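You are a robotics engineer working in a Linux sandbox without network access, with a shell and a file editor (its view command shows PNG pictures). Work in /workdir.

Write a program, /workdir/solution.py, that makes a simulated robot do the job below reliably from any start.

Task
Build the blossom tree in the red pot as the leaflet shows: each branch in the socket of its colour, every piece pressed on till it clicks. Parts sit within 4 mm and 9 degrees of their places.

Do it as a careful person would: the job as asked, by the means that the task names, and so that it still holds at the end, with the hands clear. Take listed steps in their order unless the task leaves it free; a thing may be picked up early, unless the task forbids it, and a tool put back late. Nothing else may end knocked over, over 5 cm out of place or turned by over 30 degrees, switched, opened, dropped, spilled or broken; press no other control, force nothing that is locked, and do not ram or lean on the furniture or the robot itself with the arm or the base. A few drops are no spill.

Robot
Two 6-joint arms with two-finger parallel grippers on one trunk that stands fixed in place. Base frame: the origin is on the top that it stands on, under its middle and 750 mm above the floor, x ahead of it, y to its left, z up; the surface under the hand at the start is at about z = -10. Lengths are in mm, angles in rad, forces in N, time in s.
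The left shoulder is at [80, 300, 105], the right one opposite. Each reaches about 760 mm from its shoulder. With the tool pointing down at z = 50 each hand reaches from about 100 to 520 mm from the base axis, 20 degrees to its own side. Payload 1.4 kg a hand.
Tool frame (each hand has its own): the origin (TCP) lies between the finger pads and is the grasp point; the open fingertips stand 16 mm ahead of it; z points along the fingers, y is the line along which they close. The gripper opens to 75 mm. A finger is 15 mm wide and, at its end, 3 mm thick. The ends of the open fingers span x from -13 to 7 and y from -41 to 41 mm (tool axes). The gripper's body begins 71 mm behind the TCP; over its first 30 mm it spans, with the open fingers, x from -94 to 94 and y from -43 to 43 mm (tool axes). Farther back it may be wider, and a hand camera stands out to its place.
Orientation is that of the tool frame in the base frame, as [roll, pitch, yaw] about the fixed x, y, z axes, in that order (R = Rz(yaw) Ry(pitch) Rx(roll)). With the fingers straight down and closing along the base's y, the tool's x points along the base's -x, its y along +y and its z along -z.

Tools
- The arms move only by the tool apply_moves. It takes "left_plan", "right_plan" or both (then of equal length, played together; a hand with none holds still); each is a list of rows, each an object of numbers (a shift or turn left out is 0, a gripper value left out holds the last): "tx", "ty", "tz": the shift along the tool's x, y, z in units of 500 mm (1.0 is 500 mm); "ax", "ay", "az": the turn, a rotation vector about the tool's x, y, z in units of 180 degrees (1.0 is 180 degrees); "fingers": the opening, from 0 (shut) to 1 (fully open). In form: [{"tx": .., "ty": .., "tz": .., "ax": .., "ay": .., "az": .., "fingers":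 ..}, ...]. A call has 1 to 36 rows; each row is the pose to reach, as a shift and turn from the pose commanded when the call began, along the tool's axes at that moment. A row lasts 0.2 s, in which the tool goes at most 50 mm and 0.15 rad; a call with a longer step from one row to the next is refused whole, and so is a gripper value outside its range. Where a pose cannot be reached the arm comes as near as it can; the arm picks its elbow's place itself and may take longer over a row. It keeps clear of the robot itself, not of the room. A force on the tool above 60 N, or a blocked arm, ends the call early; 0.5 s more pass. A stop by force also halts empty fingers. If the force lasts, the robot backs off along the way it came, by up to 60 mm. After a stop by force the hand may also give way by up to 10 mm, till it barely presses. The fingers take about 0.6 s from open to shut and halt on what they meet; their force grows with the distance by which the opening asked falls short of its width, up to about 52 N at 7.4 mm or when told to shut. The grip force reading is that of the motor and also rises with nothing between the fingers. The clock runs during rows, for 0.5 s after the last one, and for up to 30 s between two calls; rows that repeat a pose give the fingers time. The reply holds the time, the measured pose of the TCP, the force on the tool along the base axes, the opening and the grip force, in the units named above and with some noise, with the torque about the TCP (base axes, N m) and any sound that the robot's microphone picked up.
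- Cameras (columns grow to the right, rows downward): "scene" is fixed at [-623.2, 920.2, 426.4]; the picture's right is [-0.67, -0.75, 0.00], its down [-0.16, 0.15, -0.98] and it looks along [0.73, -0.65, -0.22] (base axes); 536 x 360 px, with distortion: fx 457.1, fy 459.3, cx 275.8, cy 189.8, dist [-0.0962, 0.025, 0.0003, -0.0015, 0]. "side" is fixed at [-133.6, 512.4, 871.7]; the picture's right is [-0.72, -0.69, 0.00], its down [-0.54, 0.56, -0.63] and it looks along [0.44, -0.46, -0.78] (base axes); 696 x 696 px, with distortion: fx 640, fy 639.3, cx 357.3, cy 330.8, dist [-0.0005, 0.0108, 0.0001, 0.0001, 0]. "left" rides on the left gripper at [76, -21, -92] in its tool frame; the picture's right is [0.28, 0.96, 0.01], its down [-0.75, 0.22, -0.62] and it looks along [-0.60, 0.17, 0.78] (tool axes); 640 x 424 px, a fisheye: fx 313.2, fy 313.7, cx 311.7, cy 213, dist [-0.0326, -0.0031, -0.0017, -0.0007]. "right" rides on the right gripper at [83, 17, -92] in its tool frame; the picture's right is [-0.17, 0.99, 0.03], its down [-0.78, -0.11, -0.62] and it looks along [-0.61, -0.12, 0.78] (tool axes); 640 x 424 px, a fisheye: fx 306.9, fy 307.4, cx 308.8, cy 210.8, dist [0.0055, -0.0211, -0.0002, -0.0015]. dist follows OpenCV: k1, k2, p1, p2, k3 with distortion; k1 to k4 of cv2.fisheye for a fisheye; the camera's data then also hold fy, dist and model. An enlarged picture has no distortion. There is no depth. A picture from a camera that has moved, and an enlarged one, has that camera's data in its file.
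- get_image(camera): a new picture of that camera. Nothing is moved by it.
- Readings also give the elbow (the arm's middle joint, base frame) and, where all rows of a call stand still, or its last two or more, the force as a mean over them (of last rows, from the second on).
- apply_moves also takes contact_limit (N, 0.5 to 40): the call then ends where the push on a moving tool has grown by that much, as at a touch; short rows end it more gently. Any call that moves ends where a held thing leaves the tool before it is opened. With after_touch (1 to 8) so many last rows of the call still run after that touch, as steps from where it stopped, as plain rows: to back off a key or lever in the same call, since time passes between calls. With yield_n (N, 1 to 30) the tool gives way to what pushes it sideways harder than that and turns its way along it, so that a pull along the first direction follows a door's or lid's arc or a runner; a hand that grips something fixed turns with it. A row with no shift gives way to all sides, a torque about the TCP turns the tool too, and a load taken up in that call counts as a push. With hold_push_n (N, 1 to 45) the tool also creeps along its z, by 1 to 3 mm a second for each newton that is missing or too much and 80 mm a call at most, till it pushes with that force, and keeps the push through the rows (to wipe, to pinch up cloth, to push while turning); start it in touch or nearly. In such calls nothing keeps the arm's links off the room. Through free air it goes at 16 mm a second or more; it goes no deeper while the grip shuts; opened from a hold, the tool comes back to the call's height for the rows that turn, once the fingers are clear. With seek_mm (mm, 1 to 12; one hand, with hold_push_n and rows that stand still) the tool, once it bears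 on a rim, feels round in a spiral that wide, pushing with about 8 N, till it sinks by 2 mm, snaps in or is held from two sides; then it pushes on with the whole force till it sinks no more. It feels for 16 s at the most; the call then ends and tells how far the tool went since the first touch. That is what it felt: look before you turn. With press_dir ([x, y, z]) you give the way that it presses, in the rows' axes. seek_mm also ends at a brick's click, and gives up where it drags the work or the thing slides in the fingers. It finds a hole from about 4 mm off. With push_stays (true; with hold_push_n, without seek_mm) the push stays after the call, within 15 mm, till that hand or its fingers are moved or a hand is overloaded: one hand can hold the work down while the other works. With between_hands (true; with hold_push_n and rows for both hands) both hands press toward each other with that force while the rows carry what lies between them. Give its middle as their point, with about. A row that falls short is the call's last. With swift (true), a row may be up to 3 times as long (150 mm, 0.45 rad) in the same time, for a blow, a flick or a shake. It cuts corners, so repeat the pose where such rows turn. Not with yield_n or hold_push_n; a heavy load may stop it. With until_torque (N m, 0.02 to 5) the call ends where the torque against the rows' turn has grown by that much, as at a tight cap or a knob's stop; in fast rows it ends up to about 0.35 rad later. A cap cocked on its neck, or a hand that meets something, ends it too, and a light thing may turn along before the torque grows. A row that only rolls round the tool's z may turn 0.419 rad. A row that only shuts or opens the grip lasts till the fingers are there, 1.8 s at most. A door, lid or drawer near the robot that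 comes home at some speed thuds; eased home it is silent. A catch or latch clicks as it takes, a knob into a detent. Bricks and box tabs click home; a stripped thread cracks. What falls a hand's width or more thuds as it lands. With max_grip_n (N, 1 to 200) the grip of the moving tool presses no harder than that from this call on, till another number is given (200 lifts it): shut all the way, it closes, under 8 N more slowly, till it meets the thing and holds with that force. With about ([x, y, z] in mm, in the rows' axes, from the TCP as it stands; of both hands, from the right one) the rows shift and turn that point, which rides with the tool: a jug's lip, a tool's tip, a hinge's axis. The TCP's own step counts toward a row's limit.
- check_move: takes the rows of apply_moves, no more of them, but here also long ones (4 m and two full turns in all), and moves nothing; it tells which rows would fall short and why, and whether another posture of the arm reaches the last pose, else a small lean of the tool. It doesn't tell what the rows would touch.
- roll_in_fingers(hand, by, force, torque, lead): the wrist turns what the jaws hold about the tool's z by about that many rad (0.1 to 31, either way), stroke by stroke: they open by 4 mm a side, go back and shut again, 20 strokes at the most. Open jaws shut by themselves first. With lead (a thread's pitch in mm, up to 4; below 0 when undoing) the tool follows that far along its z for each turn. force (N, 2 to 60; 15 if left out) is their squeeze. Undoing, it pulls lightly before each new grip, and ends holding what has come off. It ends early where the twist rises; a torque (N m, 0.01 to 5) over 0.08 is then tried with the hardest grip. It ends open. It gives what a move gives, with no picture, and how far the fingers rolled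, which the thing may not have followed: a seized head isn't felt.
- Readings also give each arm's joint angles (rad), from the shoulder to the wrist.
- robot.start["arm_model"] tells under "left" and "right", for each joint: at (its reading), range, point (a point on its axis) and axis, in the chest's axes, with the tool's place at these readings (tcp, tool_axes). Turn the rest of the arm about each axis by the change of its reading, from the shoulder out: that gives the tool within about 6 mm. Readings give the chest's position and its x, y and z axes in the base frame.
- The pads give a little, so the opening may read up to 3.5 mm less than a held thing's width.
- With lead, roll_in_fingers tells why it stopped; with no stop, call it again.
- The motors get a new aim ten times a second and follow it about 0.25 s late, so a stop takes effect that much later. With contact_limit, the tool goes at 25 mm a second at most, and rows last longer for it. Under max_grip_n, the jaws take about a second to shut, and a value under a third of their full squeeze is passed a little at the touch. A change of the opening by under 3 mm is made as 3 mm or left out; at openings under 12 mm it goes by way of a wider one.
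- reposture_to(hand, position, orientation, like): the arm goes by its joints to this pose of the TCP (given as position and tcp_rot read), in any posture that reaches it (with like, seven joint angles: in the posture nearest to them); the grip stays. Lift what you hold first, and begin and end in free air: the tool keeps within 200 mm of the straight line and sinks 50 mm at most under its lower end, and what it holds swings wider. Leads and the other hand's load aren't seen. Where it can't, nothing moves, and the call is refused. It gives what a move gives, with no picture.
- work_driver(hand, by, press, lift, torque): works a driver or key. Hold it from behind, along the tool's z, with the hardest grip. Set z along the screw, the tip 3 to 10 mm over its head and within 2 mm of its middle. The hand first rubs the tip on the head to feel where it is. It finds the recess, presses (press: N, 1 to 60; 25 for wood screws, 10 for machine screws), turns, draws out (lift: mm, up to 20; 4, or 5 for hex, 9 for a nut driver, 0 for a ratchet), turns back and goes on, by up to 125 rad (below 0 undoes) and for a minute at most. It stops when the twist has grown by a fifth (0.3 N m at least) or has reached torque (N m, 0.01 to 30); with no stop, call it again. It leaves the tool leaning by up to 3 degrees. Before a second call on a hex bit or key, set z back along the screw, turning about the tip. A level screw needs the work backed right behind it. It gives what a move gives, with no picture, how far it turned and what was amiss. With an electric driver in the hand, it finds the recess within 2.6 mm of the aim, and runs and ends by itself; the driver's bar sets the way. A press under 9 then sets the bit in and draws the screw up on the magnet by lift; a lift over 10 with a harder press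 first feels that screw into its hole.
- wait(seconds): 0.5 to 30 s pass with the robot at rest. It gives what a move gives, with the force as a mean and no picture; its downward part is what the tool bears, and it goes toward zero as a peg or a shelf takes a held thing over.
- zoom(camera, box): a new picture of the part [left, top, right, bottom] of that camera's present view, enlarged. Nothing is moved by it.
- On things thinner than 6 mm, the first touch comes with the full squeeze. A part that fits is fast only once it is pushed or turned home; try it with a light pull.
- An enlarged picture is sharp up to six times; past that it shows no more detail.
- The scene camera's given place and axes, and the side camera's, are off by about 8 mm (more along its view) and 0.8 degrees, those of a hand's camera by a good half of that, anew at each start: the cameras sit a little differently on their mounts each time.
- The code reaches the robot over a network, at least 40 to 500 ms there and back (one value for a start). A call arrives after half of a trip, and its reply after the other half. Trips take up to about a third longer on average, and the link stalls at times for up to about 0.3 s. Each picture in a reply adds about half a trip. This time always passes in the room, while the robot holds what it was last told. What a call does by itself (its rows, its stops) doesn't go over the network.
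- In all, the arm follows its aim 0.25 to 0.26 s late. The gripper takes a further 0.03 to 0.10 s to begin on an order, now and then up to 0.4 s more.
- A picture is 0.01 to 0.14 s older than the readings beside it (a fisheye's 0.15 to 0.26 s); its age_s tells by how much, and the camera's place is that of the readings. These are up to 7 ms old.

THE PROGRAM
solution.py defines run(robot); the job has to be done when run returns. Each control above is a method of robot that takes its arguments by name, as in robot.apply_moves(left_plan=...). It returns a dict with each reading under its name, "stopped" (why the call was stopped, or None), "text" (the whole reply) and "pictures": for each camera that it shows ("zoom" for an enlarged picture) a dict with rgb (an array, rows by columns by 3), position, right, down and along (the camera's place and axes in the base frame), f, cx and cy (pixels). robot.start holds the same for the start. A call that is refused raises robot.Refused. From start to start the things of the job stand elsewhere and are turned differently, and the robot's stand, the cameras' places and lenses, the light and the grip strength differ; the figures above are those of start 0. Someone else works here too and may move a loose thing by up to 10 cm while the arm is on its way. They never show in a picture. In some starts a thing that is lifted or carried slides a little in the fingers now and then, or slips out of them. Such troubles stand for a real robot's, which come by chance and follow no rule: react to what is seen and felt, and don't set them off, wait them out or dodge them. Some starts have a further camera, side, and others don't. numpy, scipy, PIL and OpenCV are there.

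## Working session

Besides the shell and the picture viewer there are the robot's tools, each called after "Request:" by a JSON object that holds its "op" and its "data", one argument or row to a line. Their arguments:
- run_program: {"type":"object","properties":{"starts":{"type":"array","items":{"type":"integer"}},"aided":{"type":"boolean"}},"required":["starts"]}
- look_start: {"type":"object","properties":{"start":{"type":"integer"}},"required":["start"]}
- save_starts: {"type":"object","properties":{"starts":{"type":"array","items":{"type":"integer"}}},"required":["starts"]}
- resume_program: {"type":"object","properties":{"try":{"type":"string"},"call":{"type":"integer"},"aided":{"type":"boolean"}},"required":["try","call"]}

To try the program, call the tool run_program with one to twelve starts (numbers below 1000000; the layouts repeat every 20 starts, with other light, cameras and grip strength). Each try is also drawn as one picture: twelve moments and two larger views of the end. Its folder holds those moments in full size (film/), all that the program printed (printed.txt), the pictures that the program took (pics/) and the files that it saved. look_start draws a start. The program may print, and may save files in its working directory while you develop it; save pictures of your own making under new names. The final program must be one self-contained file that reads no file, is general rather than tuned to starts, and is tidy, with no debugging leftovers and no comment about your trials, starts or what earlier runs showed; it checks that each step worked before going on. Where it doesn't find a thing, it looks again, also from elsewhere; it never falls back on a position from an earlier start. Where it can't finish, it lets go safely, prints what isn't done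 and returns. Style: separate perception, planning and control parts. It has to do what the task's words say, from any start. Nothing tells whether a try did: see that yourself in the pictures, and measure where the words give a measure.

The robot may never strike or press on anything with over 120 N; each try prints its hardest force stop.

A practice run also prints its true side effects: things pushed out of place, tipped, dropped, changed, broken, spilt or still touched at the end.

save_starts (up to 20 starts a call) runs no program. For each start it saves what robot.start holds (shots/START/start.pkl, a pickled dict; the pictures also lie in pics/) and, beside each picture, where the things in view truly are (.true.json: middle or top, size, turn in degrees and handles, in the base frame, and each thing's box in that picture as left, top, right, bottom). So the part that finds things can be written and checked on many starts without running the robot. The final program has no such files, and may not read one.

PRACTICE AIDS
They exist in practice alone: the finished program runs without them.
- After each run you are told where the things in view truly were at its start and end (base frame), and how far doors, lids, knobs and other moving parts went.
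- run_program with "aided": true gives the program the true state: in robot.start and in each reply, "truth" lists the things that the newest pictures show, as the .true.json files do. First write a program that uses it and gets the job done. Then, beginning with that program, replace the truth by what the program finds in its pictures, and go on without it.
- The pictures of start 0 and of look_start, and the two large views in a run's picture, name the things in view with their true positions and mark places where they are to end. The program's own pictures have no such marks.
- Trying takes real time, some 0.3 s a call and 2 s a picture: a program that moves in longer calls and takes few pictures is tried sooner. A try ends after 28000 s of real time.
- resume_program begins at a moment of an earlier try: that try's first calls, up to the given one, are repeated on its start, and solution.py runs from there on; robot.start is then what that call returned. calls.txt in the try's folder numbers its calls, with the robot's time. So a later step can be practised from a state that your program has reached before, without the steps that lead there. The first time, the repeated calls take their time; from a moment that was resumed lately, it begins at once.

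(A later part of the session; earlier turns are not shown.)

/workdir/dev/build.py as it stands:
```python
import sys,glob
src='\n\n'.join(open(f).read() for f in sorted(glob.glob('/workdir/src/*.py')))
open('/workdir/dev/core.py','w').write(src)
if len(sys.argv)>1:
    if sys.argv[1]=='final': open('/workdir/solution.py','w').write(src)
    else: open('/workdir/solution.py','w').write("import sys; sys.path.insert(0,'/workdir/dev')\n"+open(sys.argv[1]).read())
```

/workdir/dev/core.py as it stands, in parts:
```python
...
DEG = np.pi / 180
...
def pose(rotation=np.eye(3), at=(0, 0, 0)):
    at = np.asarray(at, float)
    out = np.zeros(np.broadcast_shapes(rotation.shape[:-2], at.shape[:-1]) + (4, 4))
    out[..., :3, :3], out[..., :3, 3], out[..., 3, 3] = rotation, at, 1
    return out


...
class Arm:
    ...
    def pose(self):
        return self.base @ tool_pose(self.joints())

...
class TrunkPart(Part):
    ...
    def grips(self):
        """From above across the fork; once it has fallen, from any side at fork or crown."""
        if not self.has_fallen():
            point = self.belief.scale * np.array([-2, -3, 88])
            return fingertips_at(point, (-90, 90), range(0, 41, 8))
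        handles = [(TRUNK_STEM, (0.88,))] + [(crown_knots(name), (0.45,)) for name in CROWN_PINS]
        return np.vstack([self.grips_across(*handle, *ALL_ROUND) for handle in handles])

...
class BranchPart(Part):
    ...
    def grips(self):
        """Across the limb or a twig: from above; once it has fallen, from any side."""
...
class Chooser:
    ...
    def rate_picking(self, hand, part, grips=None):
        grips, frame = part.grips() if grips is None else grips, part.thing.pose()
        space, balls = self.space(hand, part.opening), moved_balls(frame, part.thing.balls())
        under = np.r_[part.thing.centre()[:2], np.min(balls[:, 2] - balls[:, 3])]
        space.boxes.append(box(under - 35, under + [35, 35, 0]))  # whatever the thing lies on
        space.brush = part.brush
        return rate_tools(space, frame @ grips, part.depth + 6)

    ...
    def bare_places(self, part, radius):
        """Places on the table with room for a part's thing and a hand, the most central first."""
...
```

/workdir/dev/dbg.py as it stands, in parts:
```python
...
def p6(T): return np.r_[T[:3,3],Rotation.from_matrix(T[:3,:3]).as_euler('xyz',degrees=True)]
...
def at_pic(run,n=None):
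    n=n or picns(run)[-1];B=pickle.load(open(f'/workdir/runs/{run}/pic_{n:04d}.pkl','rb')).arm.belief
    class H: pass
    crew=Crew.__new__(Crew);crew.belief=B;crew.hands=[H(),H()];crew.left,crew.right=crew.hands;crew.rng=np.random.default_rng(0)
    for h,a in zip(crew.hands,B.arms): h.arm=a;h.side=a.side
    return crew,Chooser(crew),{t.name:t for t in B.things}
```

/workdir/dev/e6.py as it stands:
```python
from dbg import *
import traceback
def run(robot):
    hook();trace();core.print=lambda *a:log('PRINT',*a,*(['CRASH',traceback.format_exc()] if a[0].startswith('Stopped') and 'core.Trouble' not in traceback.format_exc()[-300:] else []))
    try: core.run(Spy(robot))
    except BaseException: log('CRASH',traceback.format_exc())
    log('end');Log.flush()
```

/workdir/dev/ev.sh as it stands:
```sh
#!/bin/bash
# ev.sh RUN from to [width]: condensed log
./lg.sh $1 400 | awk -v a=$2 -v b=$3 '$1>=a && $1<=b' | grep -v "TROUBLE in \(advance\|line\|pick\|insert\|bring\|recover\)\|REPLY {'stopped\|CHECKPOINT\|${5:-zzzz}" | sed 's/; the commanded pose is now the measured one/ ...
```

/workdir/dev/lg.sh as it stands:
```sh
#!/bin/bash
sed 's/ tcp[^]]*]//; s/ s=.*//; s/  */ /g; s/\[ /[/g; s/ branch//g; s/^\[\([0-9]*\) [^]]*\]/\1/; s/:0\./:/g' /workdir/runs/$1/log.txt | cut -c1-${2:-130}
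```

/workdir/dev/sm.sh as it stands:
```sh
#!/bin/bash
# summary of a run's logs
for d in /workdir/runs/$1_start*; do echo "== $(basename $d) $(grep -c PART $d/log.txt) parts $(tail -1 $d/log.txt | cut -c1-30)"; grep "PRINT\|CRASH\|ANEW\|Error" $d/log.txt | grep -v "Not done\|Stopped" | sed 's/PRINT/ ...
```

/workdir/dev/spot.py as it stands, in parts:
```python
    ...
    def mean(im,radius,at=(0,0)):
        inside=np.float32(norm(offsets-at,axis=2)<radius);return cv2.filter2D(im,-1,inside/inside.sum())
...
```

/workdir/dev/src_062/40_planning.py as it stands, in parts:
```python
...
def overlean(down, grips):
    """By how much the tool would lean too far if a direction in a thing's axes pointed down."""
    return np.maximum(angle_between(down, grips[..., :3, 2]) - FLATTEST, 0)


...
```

Request:
{"op": "run_program", "data": {
  "starts": [677,1,4,8,13,15,10,19],
  "aided": true
}}

```text
start 677: the program ran to its end; ended at 354 s after 158 calls; force stops 0; side effects: none; picture: runs/063_start677/film.png
truly, at the start (base frame, mm): tree trunk middle [368.0, 191.0, 76.0], turned -82.0 degrees; red banded branch middle [200.0, 450.0, 34.0], turned -54.0 degrees; blue banded branch middle [309.0, 332.0, 34.0], turned 73.0 degrees; white banded branch middle [289.0, 470.0, 34.0], turned -130.0 degrees; green banded branch middle [218.0, 326.0, 34.0], turned 147.0 degrees; yellow blossom middle [417.0, -184.0, 15.0], turned -66.0 degrees; yellow blossom middle [351.0, -201.0, 15.0], turned -82.0 degrees; yellow blossom middle [348.0, -156.0, 15.0], turned -95.0 degrees; yellow blossom middle [393.0, -124.0, 15.0], turned -94.0 degrees; green leaf sprig middle [283.0, -88.0, 15.0], turned -76.0 degrees; yellow blossom middle [291.0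, -219.0, 15.0], turned -92.0 degrees; yellow blossom middle [301.0, -316.0, 15.0], turned -85.0 degrees; green leaf sprig middle [370.0, -252.0, 15.0], turned -89.0 degrees; yellow blossom middle [384.0, -76.0, 15.0], turned -80.0 degrees; yellow blossom middle [416.0, -258.0, 15.0], turned -86.0 degrees; green leaf sprig middle [299.0, -156.0, 15.0], turned -92.0 degrees
truly, at the end (base frame, mm): tree trunk middle [283.0, 199.0, 96.0], turned -80.0 degrees; red banded branch middle [200.0, 450.0, 34.0], turned -54.0 degrees; blue banded branch middle [309.0, 332.0, 34.0], turned 73.0 degrees; white banded branch middle [289.0, 470.0, 34.0], turned -130.0 degrees; green banded branch middle [218.0, 326.0, 34.0], turned 147.0 degrees; yellow blossom middle [417.0, -184.0, 15.0], turned -66.0 degrees; yellow blossom middle [351.0, -201.0, 15.0], turned -82.0 degrees; yellow blossom middle [348.0, -156.0, 15.0], turned -95.0 degrees; yellow blossom middle [393.0, -124.0, 15.0], turned -94.0 degrees; green leaf sprig middle [283.0, -88.0, 15.0], turned -76.0 degrees; yellow blossom middle [291.0, -219.0, 15.0], turned -92.0 degrees; yellow blossom middle [301.0, -316.0, 15.0], turned -85.0 degrees; green leaf sprig middle [370.0, -252.0, 15.0], turned -89.0 degrees; yellow blossom middle [384.0, -76.0, 15.0], turned -80.0 degrees; yellow blossom middle [416.0, -258.0, 15.0], turned -86.0 degrees; green leaf sprig middle [299.0, -156.0, 15.0], turned -92.0 degrees

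start 1: the program ran to its end; ended at 373 s after 144 calls; force stops 0; side effects: none; picture: runs/063_start1/film.png
truly, at the start (base frame, mm): tree trunk middle [419.0, 71.0, 82.0], turned -96.0 degrees; red banded branch middle [317.0, 362.0, 39.0], turned -68.0 degrees; blue banded branch middle [397.0, 221.0, 39.0], turned 59.0 degrees; white banded branch middle [411.0, 360.0, 39.0], turned -144.0 degrees; green banded branch middle [304.0, 238.0, 39.0], turned 132.0 degrees; yellow blossom middle [358.0, -258.0, 20.0], turned -97.0 degrees; yellow blossom middle [234.0, -361.0, 20.0], turned -104.0 degrees; yellow blossom middle [234.0, -314.0, 20.0], turned -82.0 degrees; yellow blossom middle [302.0, -423.0, 20.0], turned -78.0 degrees; green leaf sprig middle [345.0, -387.0, 20.0], turned -104.0 degrees; yellow blossom middle [300.0, -309.0, 20.0], turned -108.0 degrees; yellow blossom middle [250.0, -420.0, 20.0], turned -96.0 degrees; green leaf sprig middle [262.0, -236.0, 20.0], turned -106.0 degrees; yellow blossom middle [383.0, -212.0, 20.0], turned -82.0 degrees; yellow blossom middle [357.0, -321.0, 20.0], turned -111.0 degrees; green leaf sprig middle [309.0, -259.0, 20.0], turned -101.0 degrees
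truly, at the end (base frame, mm): tree trunk middle [278.0, 54.0, 103.0], turned -97.0 degrees; red banded branch middle [317.0, 362.0, 39.0], turned -68.0 degrees; blue banded branch middle [397.0, 221.0, 39.0], turned 59.0 degrees; white banded branch middle [411.0, 360.0, 39.0], turned -144.0 degrees; green banded branch middle [304.0, 238.0, 39.0], turned 132.0 degrees; yellow blossom middle [358.0, -258.0, 20.0], turned -97.0 degrees; yellow blossom middle [234.0, -361.0, 20.0], turned -104.0 degrees; yellow blossom middle [234.0, -314.0, 20.0], turned -82.0 degrees; yellow blossom middle [302.0, -423.0, 20.0], turned -78.0 degrees; green leaf sprig middle [345.0, -387.0, 20.0], turned -104.0 degrees; yellow blossom middle [300.0, -309.0, 20.0], turned -108.0 degrees; yellow blossom middle [250.0, -420.0, 20.0], turned -96.0 degrees; green leaf sprig middle [262.0, -236.0, 20.0], turned -106.0 degrees; yellow blossom middle [383.0, -212.0, 20.0], turned -82.0 degrees; yellow blossom middle [357.0, -321.0, 20.0], turned -111.0 degrees; green leaf sprig middle [309.0, -259.0, 20.0], turned -101.0 degrees

start 4: the program ran to its end; ended at 438 s after 165 calls; force stops 0; side effects: none; picture: runs/063_start4/film.png
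truly, at the start (base frame, mm): tree trunk middle [394.0, 94.0, 78.0], turned -93.0 degrees; red banded branch middle [283.0, 383.0, 37.0], turned -65.0 degrees; blue banded branch middle [363.0, 246.0, 37.0], turned 62.0 degrees; white banded branch middle [371.0, 385.0, 37.0], turned -141.0 degrees; green banded branch middle [275.0, 258.0, 37.0], turned 135.0 degrees; yellow blossom middle [261.0, -168.0, 19.0], turned -104.0 degrees; yellow blossom middle [245.0, -283.0, 19.0], turned -93.0 degrees; yellow blossom middle [295.0, -339.0, 19.0], turned -93.0 degrees; yellow blossom middle [300.0, -387.0, 19.0], turned -87.0 degrees; green leaf sprig middle [228.0, -396.0, 19.0], turned -103.0 degrees; yellow blossom middle [367.0, -226.0, 19.0], turned -76.0 degrees; yellow blossom middle [352.0, -282.0, 19.0], turned -93.0 degrees; green leaf sprig middle [257.0, -238.0, 19.0], turned -88.0 degrees; yellow blossom middle [302.0, -296.0, 19.0], turned -91.0 degrees; yellow blossom middle [335.0, -355.0, 19.0], turned -82.0 degrees; green leaf sprig middle [249.0, -328.0, 19.0], turned -82.0 degrees
truly, at the end (base frame, mm): tree trunk middle [260.0, 70.0, 98.0], turned -95.0 degrees; red banded branch middle [283.0, 383.0, 37.0], turned -65.0 degrees; blue banded branch middle [363.0, 246.0, 37.0], turned 62.0 degrees; white banded branch middle [371.0, 385.0, 37.0], turned -141.0 degrees; green banded branch middle [275.0, 258.0, 37.0], turned 135.0 degrees; yellow blossom middle [261.0, -168.0, 19.0], turned -104.0 degrees; yellow blossom middle [245.0, -283.0, 19.0], turned -93.0 degrees; yellow blossom middle [295.0, -339.0, 19.0], turned -93.0 degrees; yellow blossom middle [300.0, -387.0, 19.0], turned -87.0 degrees; green leaf sprig middle [228.0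, -396.0, 19.0], turned -103.0 degrees; yellow blossom middle [367.0, -226.0, 19.0], turned -76.0 degrees; yellow blossom middle [352.0, -282.0, 19.0], turned -93.0 degrees; green leaf sprig middle [257.0, -238.0, 19.0], turned -88.0 degrees; yellow blossom middle [302.0, -296.0, 19.0], turned -91.0 degrees; yellow blossom middle [335.0, -355.0, 19.0], turned -82.0 degrees; green leaf sprig middle [249.0, -328.0, 19.0], turned -82.0 degrees

start 8: the program ran to its end; ended at 1311 s after 406 calls; force stops 0; side effects: none; picture: runs/063_start8/film.png
truly, at the start (base frame, mm): tree trunk middle [378.0, 207.0, 76.0], turned -78.0 degrees; red banded branch middle [196.0, 457.0, 35.0], turned -50.0 degrees; blue banded branch middle [309.0, 346.0, 35.0], turned 77.0 degrees; white banded branch middle [280.0, 482.0, 35.0], turned -126.0 degrees; green banded branch middle [221.0, 334.0, 35.0], turned 150.0 degrees; yellow blossom middle [341.0, -196.0, 17.0], turned -81.0 degrees; yellow blossom middle [347.0, -256.0, 17.0], turned -75.0 degrees; yellow blossom middle [374.0, -135.0, 17.0], turned -78.0 degrees; yellow blossom middle [406.0, -301.0, 17.0], turned -64.0 degrees; green leaf sprig middle [447.0, -180.0, 17.0], turned -88.0 degrees; yellow blossom middle [396.0, -191.0, 17.0], turned -88.0 degrees; yellow blossom middle [361.0, -304.0, 17.0], turned -74.0 degrees; green leaf sprig middle [333.0, -148.0, 17.0], turned -84.0 degrees; yellow blossom middle [425.0, -64.0, 17.0], turned -78.0 degrees; yellow blossom middle [448.0, -242.0, 17.0], turned -85.0 degrees; green leaf sprig middle [310.0, -104.0, 17.0], turned -85.0 degrees
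truly, at the end (base frame, mm): tree trunk middle [454.0, 225.0, 44.0], turned -76.0 degrees; red banded branch middle [196.0, 457.0, 35.0], turned -50.0 degrees; blue banded branch middle [309.0, 346.0, 35.0], turned 77.0 degrees; white banded branch middle [280.0, 482.0, 35.0], turned -126.0 degrees; green banded branch middle [221.0, 334.0, 35.0], turned 150.0 degrees; yellow blossom middle [341.0, -196.0, 17.0], turned -81.0 degrees; yellow blossom middle [347.0, -256.0, 17.0], turned -75.0 degrees; yellow blossom middle [374.0, -135.0, 17.0], turned -78.0 degrees; yellow blossom middle [406.0, -301.0, 17.0], turned -64.0 degrees; green leaf sprig middle [447.0, -180.0, 17.0], turned -88.0 degrees; yellow blossom middle [396.0, -191.0, 17.0], turned -88.0 degrees; yellow blossom middle [361.0, -304.0, 17.0], turned -74.0 degrees; green leaf sprig middle [333.0, -148.0, 17.0], turned -84.0 degrees; yellow blossom middle [425.0, -64.0, 17.0], turned -78.0 degrees; yellow blossom middle [448.0, -242.0, 17.0], turned -85.0 degrees; green leaf sprig middle [310.0, -104.0, 17.0], turned -85.0 degrees

start 13: the program ran to its end; ended at 836 s after 331 calls; force stops 0; side effects: none; picture: runs/063_start13/film.png
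truly, at the start (base frame, mm): tree trunk middle [383.0, 175.0, 73.0], turned -85.0 degrees; red banded branch middle [234.0, 447.0, 32.0], turned -57.0 degrees; blue banded branch middle [332.0, 322.0, 32.0], turned 70.0 degrees; white banded branch middle [321.0, 461.0, 32.0], turned -133.0 degrees; green banded branch middle [244.0, 322.0, 32.0], turned 143.0 degrees; yellow blossom middle [286.0, -121.0, 14.0], turned -89.0 degrees; yellow blossom middle [294.0, -218.0, 14.0], turned -82.0 degrees; yellow blossom middle [397.0, -163.0, 14.0], turned -89.0 degrees; yellow blossom middle [360.0, -311.0, 14.0], turned -98.0 degrees; green leaf sprig middle [350.0, -267.0, 14.0], turned -82.0 degrees; yellow blossom middle [283.0, -167.0, 14.0], turned -85.0 degrees; yellow blossom middle [337.0, -179.0, 14.0], turned -80.0 degrees; green leaf sprig middle [398.0, -275.0, 14.0], turned -85.0 degrees; yellow blossom middle [347.0, -221.0, 14.0], turned -83.0 degrees; yellow blossom middle [328.0, -101.0, 14.0], turned -73.0 degrees; green leaf sprig middle [397.0, -224.0, 14.0], turned -73.0 degrees
truly, at the end (base frame, mm): tree trunk middle [278.0, 103.0, 93.0], turned -84.0 degrees; red banded branch middle [234.0, 447.0, 32.0], turned -57.0 degrees; blue banded branch middle [332.0, 322.0, 32.0], turned 70.0 degrees; white banded branch middle [321.0, 461.0, 32.0], turned -133.0 degrees; green banded branch middle [244.0, 322.0, 32.0], turned 143.0 degrees; yellow blossom middle [286.0, -121.0, 14.0], turned -89.0 degrees; yellow blossom middle [294.0, -218.0, 14.0], turned -82.0 degrees; yellow blossom middle [397.0, -163.0, 14.0], turned -89.0 degrees; yellow blossom middle [360.0, -311.0, 14.0], turned -98.0 degrees; green leaf sprig middle [350.0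, -267.0, 14.0], turned -82.0 degrees; yellow blossom middle [283.0, -167.0, 14.0], turned -85.0 degrees; yellow blossom middle [337.0, -179.0, 14.0], turned -80.0 degrees; green leaf sprig middle [398.0, -275.0, 14.0], turned -85.0 degrees; yellow blossom middle [347.0, -221.0, 14.0], turned -83.0 degrees; yellow blossom middle [328.0, -101.0, 14.0], turned -73.0 degrees; green leaf sprig middle [397.0, -224.0, 14.0], turned -73.0 degrees

start 15: the program ran to its end; ended at 542 s after 193 calls; force stops 0; side effects: none; picture: runs/063_start15/film.png
truly, at the start (base frame, mm): tree trunk middle [379.0, 181.0, 81.0], turned -82.0 degrees; red banded branch middle [211.0, 441.0, 39.0], turned -54.0 degrees; blue banded branch middle [320.0, 323.0, 39.0], turned 73.0 degrees; white banded branch middle [300.0, 461.0, 39.0], turned -130.0 degrees; green banded branch middle [229.0, 317.0, 38.0], turned 146.0 degrees; yellow blossom middle [419.0, -145.0, 20.0], turned -84.0 degrees; yellow blossom middle [410.0, -100.0, 20.0], turned -90.0 degrees; yellow blossom middle [420.0, -195.0, 20.0], turned -79.0 degrees; yellow blossom middle [367.0, -152.0, 20.0], turned -78.0 degrees; green leaf sprig middle [316.0, -318.0, 20.0], turned -97.0 degrees; yellow blossom middle [299.0, -156.0, 20.0], turned -84.0 degrees; yellow blossom middle [348.0, -205.0, 20.0], turned -66.0 degrees; green leaf sprig middle [374.0, -306.0, 20.0], turned -66.0 degrees; yellow blossom middle [301.0, -230.0, 20.0], turned -86.0 degrees; yellow blossom middle [431.0, -258.0, 20.0], turned -86.0 degrees; green leaf sprig middle [324.0, -272.0, 20.0], turned -78.0 degrees
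truly, at the end (base frame, mm): tree trunk middle [255.0, 169.0, 101.0], turned -95.0 degrees; red banded branch middle [211.0, 441.0, 39.0], turned -54.0 degrees; blue banded branch middle [320.0, 323.0, 39.0], turned 73.0 degrees; white banded branch middle [300.0, 461.0, 39.0], turned -130.0 degrees; green banded branch middle [229.0, 317.0, 38.0], turned 146.0 degrees; yellow blossom middle [419.0, -145.0, 20.0], turned -84.0 degrees; yellow blossom middle [410.0, -100.0, 20.0], turned -90.0 degrees; yellow blossom middle [420.0, -195.0, 20.0], turned -79.0 degrees; yellow blossom middle [367.0, -152.0, 20.0], turned -78.0 degrees; green leaf sprig middle [316.0, -318.0, 20.0], turned -97.0 degrees; yellow blossom middle [299.0, -156.0, 20.0], turned -84.0 degrees; yellow blossom middle [348.0, -205.0, 20.0], turned -66.0 degrees; green leaf sprig middle [374.0, -306.0, 20.0], turned -66.0 degrees; yellow blossom middle [301.0, -230.0, 20.0], turned -86.0 degrees; yellow blossom middle [431.0, -258.0, 20.0], turned -86.0 degrees; green leaf sprig middle [324.0, -272.0, 20.0], turned -78.0 degrees

start 10: the program ran to its end; ended at 356 s after 142 calls; force stops 0; side effects: bt trunk was dropped, not set down; picture: runs/063_start10/film.png
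truly, at the start (base frame, mm): tree trunk middle [413.0, 132.0, 84.0], turned -91.0 degrees; red banded branch middle [288.0, 414.0, 39.0], turned -63.0 degrees; blue banded branch middle [381.0, 279.0, 39.0], turned 64.0 degrees; white banded branch middle [384.0, 419.0, 39.0], turned -139.0 degrees; green banded branch middle [285.0, 289.0, 39.0], turned 137.0 degrees; yellow blossom middle [280.0, -143.0, 19.0], turned -82.0 degrees; yellow blossom middle [256.0, -305.0, 19.0], turned -96.0 degrees; yellow blossom middle [344.0, -195.0, 19.0], turned -90.0 degrees; yellow blossom middle [335.0, -378.0, 19.0], turned -92.0 degrees; green leaf sprig middle [388.0, -243.0, 19.0], turned -77.0 degrees; yellow blossom middle [283.0, -190.0, 19.0], turned -92.0 degrees; yellow blossom middle [253.0, -367.0, 19.0], turned -76.0 degrees; green leaf sprig middle [318.0, -251.0, 19.0], turned -79.0 degrees; yellow blossom middle [401.0, -135.0, 19.0], turned -82.0 degrees; yellow blossom middle [272.0, -258.0, 19.0], turned -92.0 degrees; green leaf sprig middle [395.0, -302.0, 19.0], turned -94.0 degrees
truly, at the end (base frame, mm): tree trunk middle [219.0, 104.0, 54.0], turned -88.0 degrees; red banded branch middle [288.0, 414.0, 39.0], turned -63.0 degrees; blue banded branch middle [381.0, 279.0, 39.0], turned 64.0 degrees; white banded branch middle [384.0, 419.0, 39.0], turned -139.0 degrees; green banded branch middle [285.0, 289.0, 39.0], turned 137.0 degrees; yellow blossom middle [280.0, -143.0, 19.0], turned -82.0 degrees; yellow blossom middle [256.0, -305.0, 19.0], turned -96.0 degrees; yellow blossom middle [344.0, -195.0, 19.0], turned -90.0 degrees; yellow blossom middle [335.0, -378.0, 19.0], turned -92.0 degrees; green leaf sprig middle [388.0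, -243.0, 19.0], turned -77.0 degrees; yellow blossom middle [283.0, -190.0, 19.0], turned -92.0 degrees; yellow blossom middle [253.0, -367.0, 19.0], turned -76.0 degrees; green leaf sprig middle [318.0, -251.0, 19.0], turned -79.0 degrees; yellow blossom middle [401.0, -135.0, 19.0], turned -82.0 degrees; yellow blossom middle [272.0, -258.0, 19.0], turned -92.0 degrees; green leaf sprig middle [395.0, -302.0, 19.0], turned -94.0 degrees

start 19: the program ran to its end; ended at 1448 s after 474 calls; force stops 0; side effects: none; picture: runs/063_start19/film.png
truly, at the start (base frame, mm): tree trunk middle [418.0, 78.0, 72.0], turned -101.0 degrees; red banded branch middle [349.0, 380.0, 32.0], turned -73.0 degrees; blue banded branch middle [409.0, 233.0, 32.0], turned 54.0 degrees; white banded branch middle [436.0, 369.0, 31.0], turned -149.0 degrees; green banded branch middle [324.0, 257.0, 31.0], turned 127.0 degrees; yellow blossom middle [248.0, -174.0, 14.0], turned -102.0 degrees; yellow blossom middle [199.0, -331.0, 14.0], turned -114.0 degrees; yellow blossom middle [336.0, -292.0, 14.0], turned -101.0 degrees; yellow blossom middle [240.0, -396.0, 14.0], turned -108.0 degrees; green leaf sprig middle [272.0, -295.0, 14.0], turned -104.0 degrees; yellow blossom middle [290.0, -193.0, 14.0], turned -111.0 degrees; yellow blossom middle [188.0, -374.0, 14.0], turned -110.0 degrees; green leaf sprig middle [288.0, -245.0, 14.0], turned -109.0 degrees; yellow blossom middle [337.0, -202.0, 14.0], turned -114.0 degrees; yellow blossom middle [331.0, -245.0, 14.0], turned -101.0 degrees; green leaf sprig middle [237.0, -224.0, 14.0], turned -115.0 degrees
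truly, at the end (base frame, mm): tree trunk middle [291.0, 41.0, 92.0], turned -92.0 degrees; red banded branch middle [349.0, 380.0, 32.0], turned -73.0 degrees; blue banded branch middle [409.0, 233.0, 32.0], turned 54.0 degrees; white banded branch middle [436.0, 369.0, 31.0], turned -149.0 degrees; green banded branch middle [324.0, 257.0, 31.0], turned 127.0 degrees; yellow blossom middle [248.0, -174.0, 14.0], turned -102.0 degrees; yellow blossom middle [199.0, -331.0, 14.0], turned -114.0 degrees; yellow blossom middle [336.0, -292.0, 14.0], turned -101.0 degrees; yellow blossom middle [240.0, -396.0, 14.0], turned -108.0 degrees; green leaf sprig middle [272.0, -295.0, 14.0], turned -104.0 degrees; yellow blossom middle [290.0, -193.0, 14.0], turned -111.0 degrees; yellow blossom middle [188.0, -374.0, 14.0], turned -110.0 degrees; green leaf sprig middle [288.0, -245.0, 14.0], turned -109.0 degrees; yellow blossom middle [337.0, -202.0, 14.0], turned -114.0 degrees; yellow blossom middle [331.0, -245.0, 14.0], turned -101.0 degrees; green leaf sprig middle [237.0, -224.0, 14.0], turned -115.0 degrees
```

```bash
cd /workdir/dev; python3 build.py final; ./sm.sh 063 110 16 | grep -v ANEW; python3 - <<'E'
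import cv2,glob,numpy as np
ims=[]
for n in (8,10):
    f=sorted(glob.glob(f'/workdir/runs/063_start{n}/ov_*.jpg'))[-1];ims.append(cv2.resize(cv2.imread(f),(520,520)))
cv2.imwrite('/workdir/view/a.png',np.hstack(ims))
E
```

```text
== 063_start1 1 parts [144 372s 602] end
92  trunk: the held thing left the tool (injected)
112  trunk: the left hand has no free way
== 063_start10 1 parts [142 356s 433] end
93  trunk: the held thing left the tool (injected)
111  trunk: there is no way to set the trunk down anew
141  trunk: there is no way to set the trunk down anew
141  trunk: there is no way to set the trunk down anew
141  trunk: there is no way to set the trunk down anew
141  trunk: there is no way to set the trunk down anew
141  trunk: there is no way to set the trunk down anew
== 063_start13 1 parts [331 836s 1102] end
93  trunk: the held thing left the tool (injected)
121  trunk: stopped in row 6 (left hand): the held thing left the tool; the commanded pose is now the measured
176  trunk: the trunk does not go on
202  trunk: the trunk does not go on
224  trunk: the trunk does not go on
251  trunk: the trunk does not go on
276  trunk: the trunk does not go on
302  trunk: the trunk does not go on
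302  trunk: the trunk could not be fitted
== 063_start15 1 parts [193 542s 800] end
94  trunk: the held thing left the tool (injected)
135  trunk: the trunk did not stay as it was put
== 063_start19 1 parts [474 1448s 1656] end
93  trunk: the held thing left the tool (injected)
124  trunk: the trunk is not where it was
177  trunk: the trunk was not found
196  trunk: there is too little room to grip the trunk
244  trunk: the trunk is not where it was
264  trunk: the trunk is not where it was
284  trunk: the trunk is not where it was
304  trunk: the trunk is not where it was
304  trunk: the trunk could not be fitted
324  trunk: the trunk is not where it was
344  trunk: the trunk is not where it was
365  trunk: the trunk is not where it was
386  trunk: the trunk is not where it was
392  trunk: there is too little room to grip the trunk
402  trunk: the trunk is not in the hand
== 063_start4 1 parts [165 438s 644] end
94  trunk: the held thing left the tool (injected)
== 063_start677 1 parts [158 354s 437] end
92  trunk: stopped in row 4 (left hand): the held thing left the tool; the commanded pose is now the measured 
134  trunk: the trunk did not click
154  trunk: the trunk or its seat is not where it should be
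== 063_start8 1 parts [406 1310s 1422] end
93  trunk: the held thing left the tool (injected)
145  trunk: the trunk was not found
197  trunk: the trunk was not found
249  trunk: the trunk was not found
301  trunk: the trunk was not found
353  trunk: the trunk was not found
405  trunk: the trunk was not found
```

View /workdir/view/a.png

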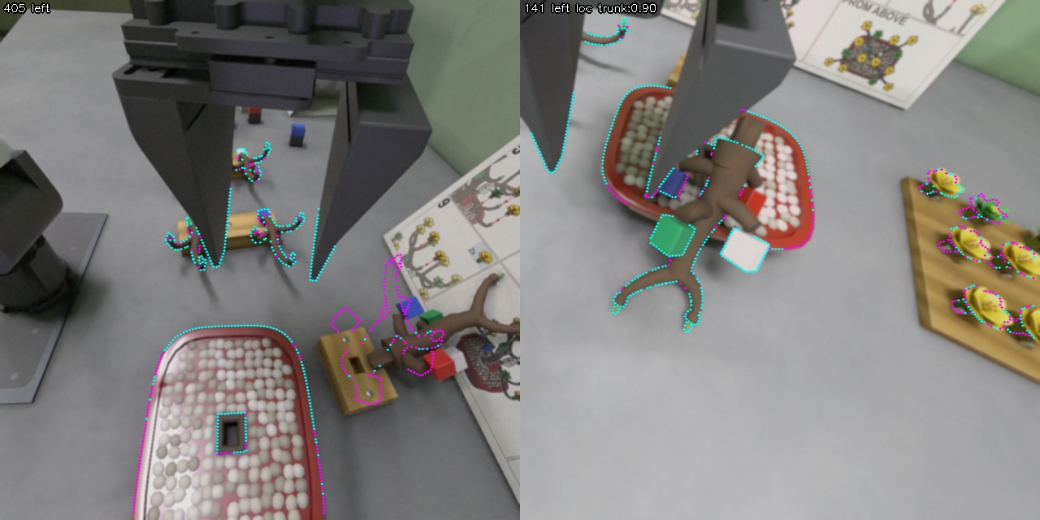

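```bash
cd /workdir/dev; X='see [0-9]\|push \[\|locate\|path\|press \|ANEW'; ./ev.sh 063_start13 108 178 130 "$X" | head -70; echo; ./ev.sh 063_start19 108 270 130 "$X\|line e" | head -40
```

```text
111 find_fallen [428.15 56.11 14.54 -8.93 69.22 -116.08]
111 RELAY [377.6 172.19 19.54 -0.01 -0.12 5.41] None
113 see True [428. 57. 14. -9. 69. -116.] lean 69
114 line e[1.2 -1.5 1.5] l F[0 0 1] op30.7 g0 
115 see True [428. 57. 14. -10. 69. -117.] lean 70
116 line e[0.5 -0.6 -0.8] l F[2 -1 0] op30.7 g0 
117 grip l F[1 -2 0] op10.0 g50 
118 line e[-0.6 -0.1 -5.1] l F[-1 2 -1] op10.0 g51 
119 see True [423. 57. 37. -12. 69. -117.] lean 70
119 pick DONE False local[91.2 45.4 29.7 126.9 -70.9 -90.3]
119 turn_seat left 0.81
121 PRINT trunk: stopped in row 6 (left hand): the held thing left the tool
124 see False [428. 57. 14. -10. 69. -117.] lean 70
127 see False [428. 57. 14. -10. 69. -117.] lean 70
139 find_fallen [401.99 1.8 16.95 -64.79 28.06 -153.88]
142 see True [404. -1. 15. -64. 28. -153.] lean 67
143 line e[2. 1.1 0.8] r F[0 0 1] op30.3 g0 
144 see True [404. -1. 15. -64. 28. -153.] lean 67
145 line e[1.5 0.9 2.1] r F[0 0 1] op30.3 g0 
146 line e[1.2 0.7 1.8] r F[0 0 1] op30.3 g0 
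147 line e[1.3 0.8 1.7] r F[0 0 0] op30.3 g0 
148 line e[1.3 0.8 1.7] r F[0 0 1] op30.3 g0 
149 line e[0.5 0.2 0.7] r F[0 0 0] op30.3 g0 
150 grip r F[4 2 0] op14.4 g51 
151 line e[-4.1 -1.7 -4.6] r F[-1 -1 -2] op14.4 g50 
152 see False [401. -1. 40. -64. 27. -153.] lean 67
152 pick DONE False local[68.9 12.1 49.8 120. -5. -83.3]
152 turn_seat right 0.92
153 bring DONE off[1.4 -1.8 29.6 -0.4 -0.1 -0.2] False local[68.9 12.1 49.8 120. -5. -83.3]
154 watch off[9. -5.1 29.7 -2.5 -5. 1.9]
155 line e[-0.2 0.2 1.5] r F[1 2 1] op14.4 g51 off[0.4 0.2 24.4 -0. -0.4 0.3]
156 watch off[0.4 0.1 24.4 0. -0.5 0.1]
157 line e[0.3 0.7 1.4] r F[0 2 0] op14.4 g50 off[1.1 0.7 23.3 0. -0.5 0.1]
158 line e[0.2 0.6 1.2] r F[-1 -1 0] op14.4 g51 off[0.8 0.7 23.1 0. -0.4 0.1]
159 line e[0.2 0.6 1.2] r F[-1 0 1] op14.4 g50 off[0.8 0.7 23.1 0. -0.4 0.1]
160 line e[-0.2 0.3 1.2] r F[1 0 2] op14.4 g51 off[-0.4 0.9 23.1 0.4 0.2 0.1]
161 feel_down r F[-1 0 0] op14.4 g51 off[0.2 1. 11.9 0.3 -0.1 0.4]
162 line e[-0.1 2. 4.9] r F[3 2 2] op14.4 g51 off[0.3 2.8 5.5 0.5 -0.2 0.4]
163 feel_down r F[-2 -2 0] op14.4 g51 off[0.2 1.5 5.3 1.1 -0.4 0.6]
164 line e[0.2 1. -3.9] r F[0 0 -2] op14.4 g51 off[0.1 1.4 19. 0.3 0.1 0.5]
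165 watch off[0.1 1.5 19.4 0.4 -0. 0.2]
166 line e[-0.5 0.9 -1.4] r F[1 1 -1] op14.4 g51 off[-0.2 1.3 20.5 0.2 -0.2 0.2]
167 line e[-0.5 1. -1.3] r F[0 1 -2] op14.4 g52 off[-0.2 1.4 20.6 0.2 -0.2 0.3]
168 line e[-0.4 0.9 1. ] r F[0 0 -2] op14.4 g51 off[-0.2 1.1 22.8 0.1 -0.1 0.2]
169 line e[-0.5 0.9 0.8] r F[1 3 0] op14.4 g51 off[-0.3 1.1 22.7 0.1 -0.1 0.3]
170 feel_down r F[-2 -2 -1] op14.4 g51 off[-0.2 1.4 14.5 0.3 0.1 -0.2]
171 line e[0.3 1.7 5. ] r F[1 1 2] op14.4 g51 off[0.7 2.5 5.6 0.6 -0.2 -0.1]
172 feel_down r F[-2 -1 0] op14.4 g51 off[0.2 1.9 5.2 0.6 -0. 0.2]
173 line e[0.4 0.1 0.1] r F[0 1 -2] op14.4 g51 off[0.7 0.6 23. 0.4 -0.2 0. ]
174 watch off[0.4 0.8 23.2 0.5 -0.2 -0. ]
175 line e[0.3 0.2 0.7] r F[-1 -1 -1] op14.4 g51 off[0.5 0.6 22.6 0.3 -0.1 -0. ]
176 feel_down r F[-1 -2 -1] op14.4 g51 off[0.2 1. 15.7 0.2 -0.1 0.1]
176 PRINT trunk: the trunk does not go on
177 line e[-1.4 -2.4 -3.8] r F[0 0 -2] op14.4 g51 off[-2.5 -2.7 36.5 -0.8 0.8 -0.3]
177 turn_seat right 0.92
178 bring DONE off[1.3 0. 31.6 -0.2 -0.3 -0. ] False local[71.8 4.4 47.6 118.2 -4.1 -88.7]

122 find_fallen [563.12 157.38 8.13 -20.64 -58.89 -17.81]
122 RELAY [200. 200. -5.15 0. 0. -145.18] [0.45 0.81 -0.37]
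124 see False [563. 157. 8. -21. -59. -18.] lean 61
124 PRINT trunk: the trunk is not where it was
126 see False [563. 157. 8. -21. -59. -18.] lean 61
130 see False [563. 157. 8. -21. -59. -18.] lean 61
177 TROUBLE in find_fallen the trunk was not found
177 PRINT trunk: the trunk was not found
179 see False [563. 157. 8. -21. -59. -18.] lean 61
182 see False [563. 157. 8. -21. -59. -18.] lean 61
196 find_fallen [486.96 133.36 61.98 -113.42 -61.32 -2.68]
196 PRINT trunk: there is too little room to grip the trunk
226 see False [487. 133. 62. -113. -61. -3.] lean 101
229 see False [487. 133. 62. -113. -61. -3.] lean 101
242 find_fallen [534.83 134.61 43.05 -137.38 -78.35 46.74]
244 see False [535. 135. 43. -137. -78. 47.] lean 99
244 PRINT trunk: the trunk is not where it was
246 see False [535. 135. 43. -137. -78. 47.] lean 99
249 see False [535. 135. 43. -137. -78. 47.] lean 99
262 find_fallen [535.46 133.08 41.85 -135.25 -77.92 44.9 ]
264 see False [535. 133. 42. -135. -78. 45.] lean 99
264 PRINT trunk: the trunk is not where it was
266 see False [535. 133. 42. -135. -78. 45.] lean 99
269 see False [535. 133. 42. -135. -78. 45.] lean 99
```

```bash
cd /workdir/dev; cat > q.py <<'E'
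from dbg import *
crew,ch,th=at_pic('063_start10')
p=TrunkPart('trunk',th['trunk'],th['pot'],np.eye(4));print(p6(p.thing.pose()))
g=p.grips()
for h in crew.hands:
    r=ch.rate_picking(h,p,g);print(h.side,len(g),(r>0).sum(),r.max())
    if (r>0).any():
        G=g[r>0];print(' tool z in thing',G[:,:3,2].mean(0),'overlean',[np.round(overlean(x,G).min()/DEG) for x in p.rests])
        pl=ch.bare_places(p,p.thing.shape.size/2);print(' places',len(pl),np.array(pl[:12:4]))
print('down now',p.thing.pose()[2,:3]*-1,p.rests)
E
python3 q.py; grep -n "^def laid_down" -A22 ../src/40_planning.py | cut -d- -f2-; grep -n "FLATTEST\|LAYING_GAP" ../src/40_planning.py | head -3
```

```text
[ 277.83  103.56   88.    175.54  -54.62 -175.05]
left 582 1 0.2875924471154345
 tool z in thing [-0.8   0.36  0.48] overlean [np.float64(111.0), np.float64(62.0), np.float64(104.0)]
 places 0 []
right 582 1 0.12846400473931546
 tool z in thing [-0.74  0.53  0.41] overlean [np.float64(102.0), np.float64(51.0), np.float64(114.0)]
 places 0 []
down now [-0.82 -0.05  0.58] [[ 0.95  0.05 -0.32]
 [ 0.45  0.81 -0.37]
 [ 0.42 -0.8  -0.43]]
198:def laid_down(thing, down, grips):
    """Tool poses over a place on the table that turn a side of a thing down as far as may be."""
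    down, balls = towards(down, grips[..., :3, 2], overlean(down, grips)) @ down, thing.balls()
    rotation = towards(down, -Z, angle_between(down, -Z))
    at = -rotation @ thing.shape.centre * thing.belief.scale
    fingertips = (down * carry(grips, FINGERTIP[None])[..., 0, :]).sum(-1)
    at[..., 2] = np.maximum((down @ balls[:, :3].T + balls[:, 3]).max(-1), fingertips + LAYING_GAP)
    return pose(rotation, at) @ grips


def way_out(space, tool, enough=AMPLE):
    """The straight way back from a tool pose that keeps most clear: its clearance and the way."""
    back, best = -tool[:3, 2], (-np.inf, None)
    for way in 40 * unit(np.array([Z + back, Z, back, back + tool[:3, 0]])):
        along = space.clearance(space.arm.joints_for(pose(at=np.outer([0.25, 0.5, 1], way)) @ tool))
        best = max(best, (min(along.min(), 0.7 * along[-1]), way), key=first)
        if best[0] >= enough and along[-1] > 11:
            break
    return best


def strain(arm, joints, point, force):
    """How far past the joints their aims have to lie for a force at a point."""
8:FLATTEST = 42 * DEG  # the tool's greatest lean when it lays something on the table
9:LAYING_GAP = 6.0  # how near the fingertips then come to it at the most
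195:    return np.maximum(angle_between(down, grips[..., :3, 2]) - FLATTEST, 0)
```

```bash
cd /workdir; ls; cmp solution.py dev/sol_062.py && echo same; diff -rq src dev/src_062; wc -l src/*.py; du -sh /workdir
```

```text
dev
pics
runs
shots
solution.py
src
start0
view
same
   116 src/00_geometry.py
   149 src/10_robot.py
   226 src/20_kit.py
   661 src/30_perception.py
   275 src/40_planning.py
   230 src/50_control.py
   283 src/60_job.py
   638 src/70_fitting.py
   225 src/80_run.py
  2803 total
3.5G	/workdir
```

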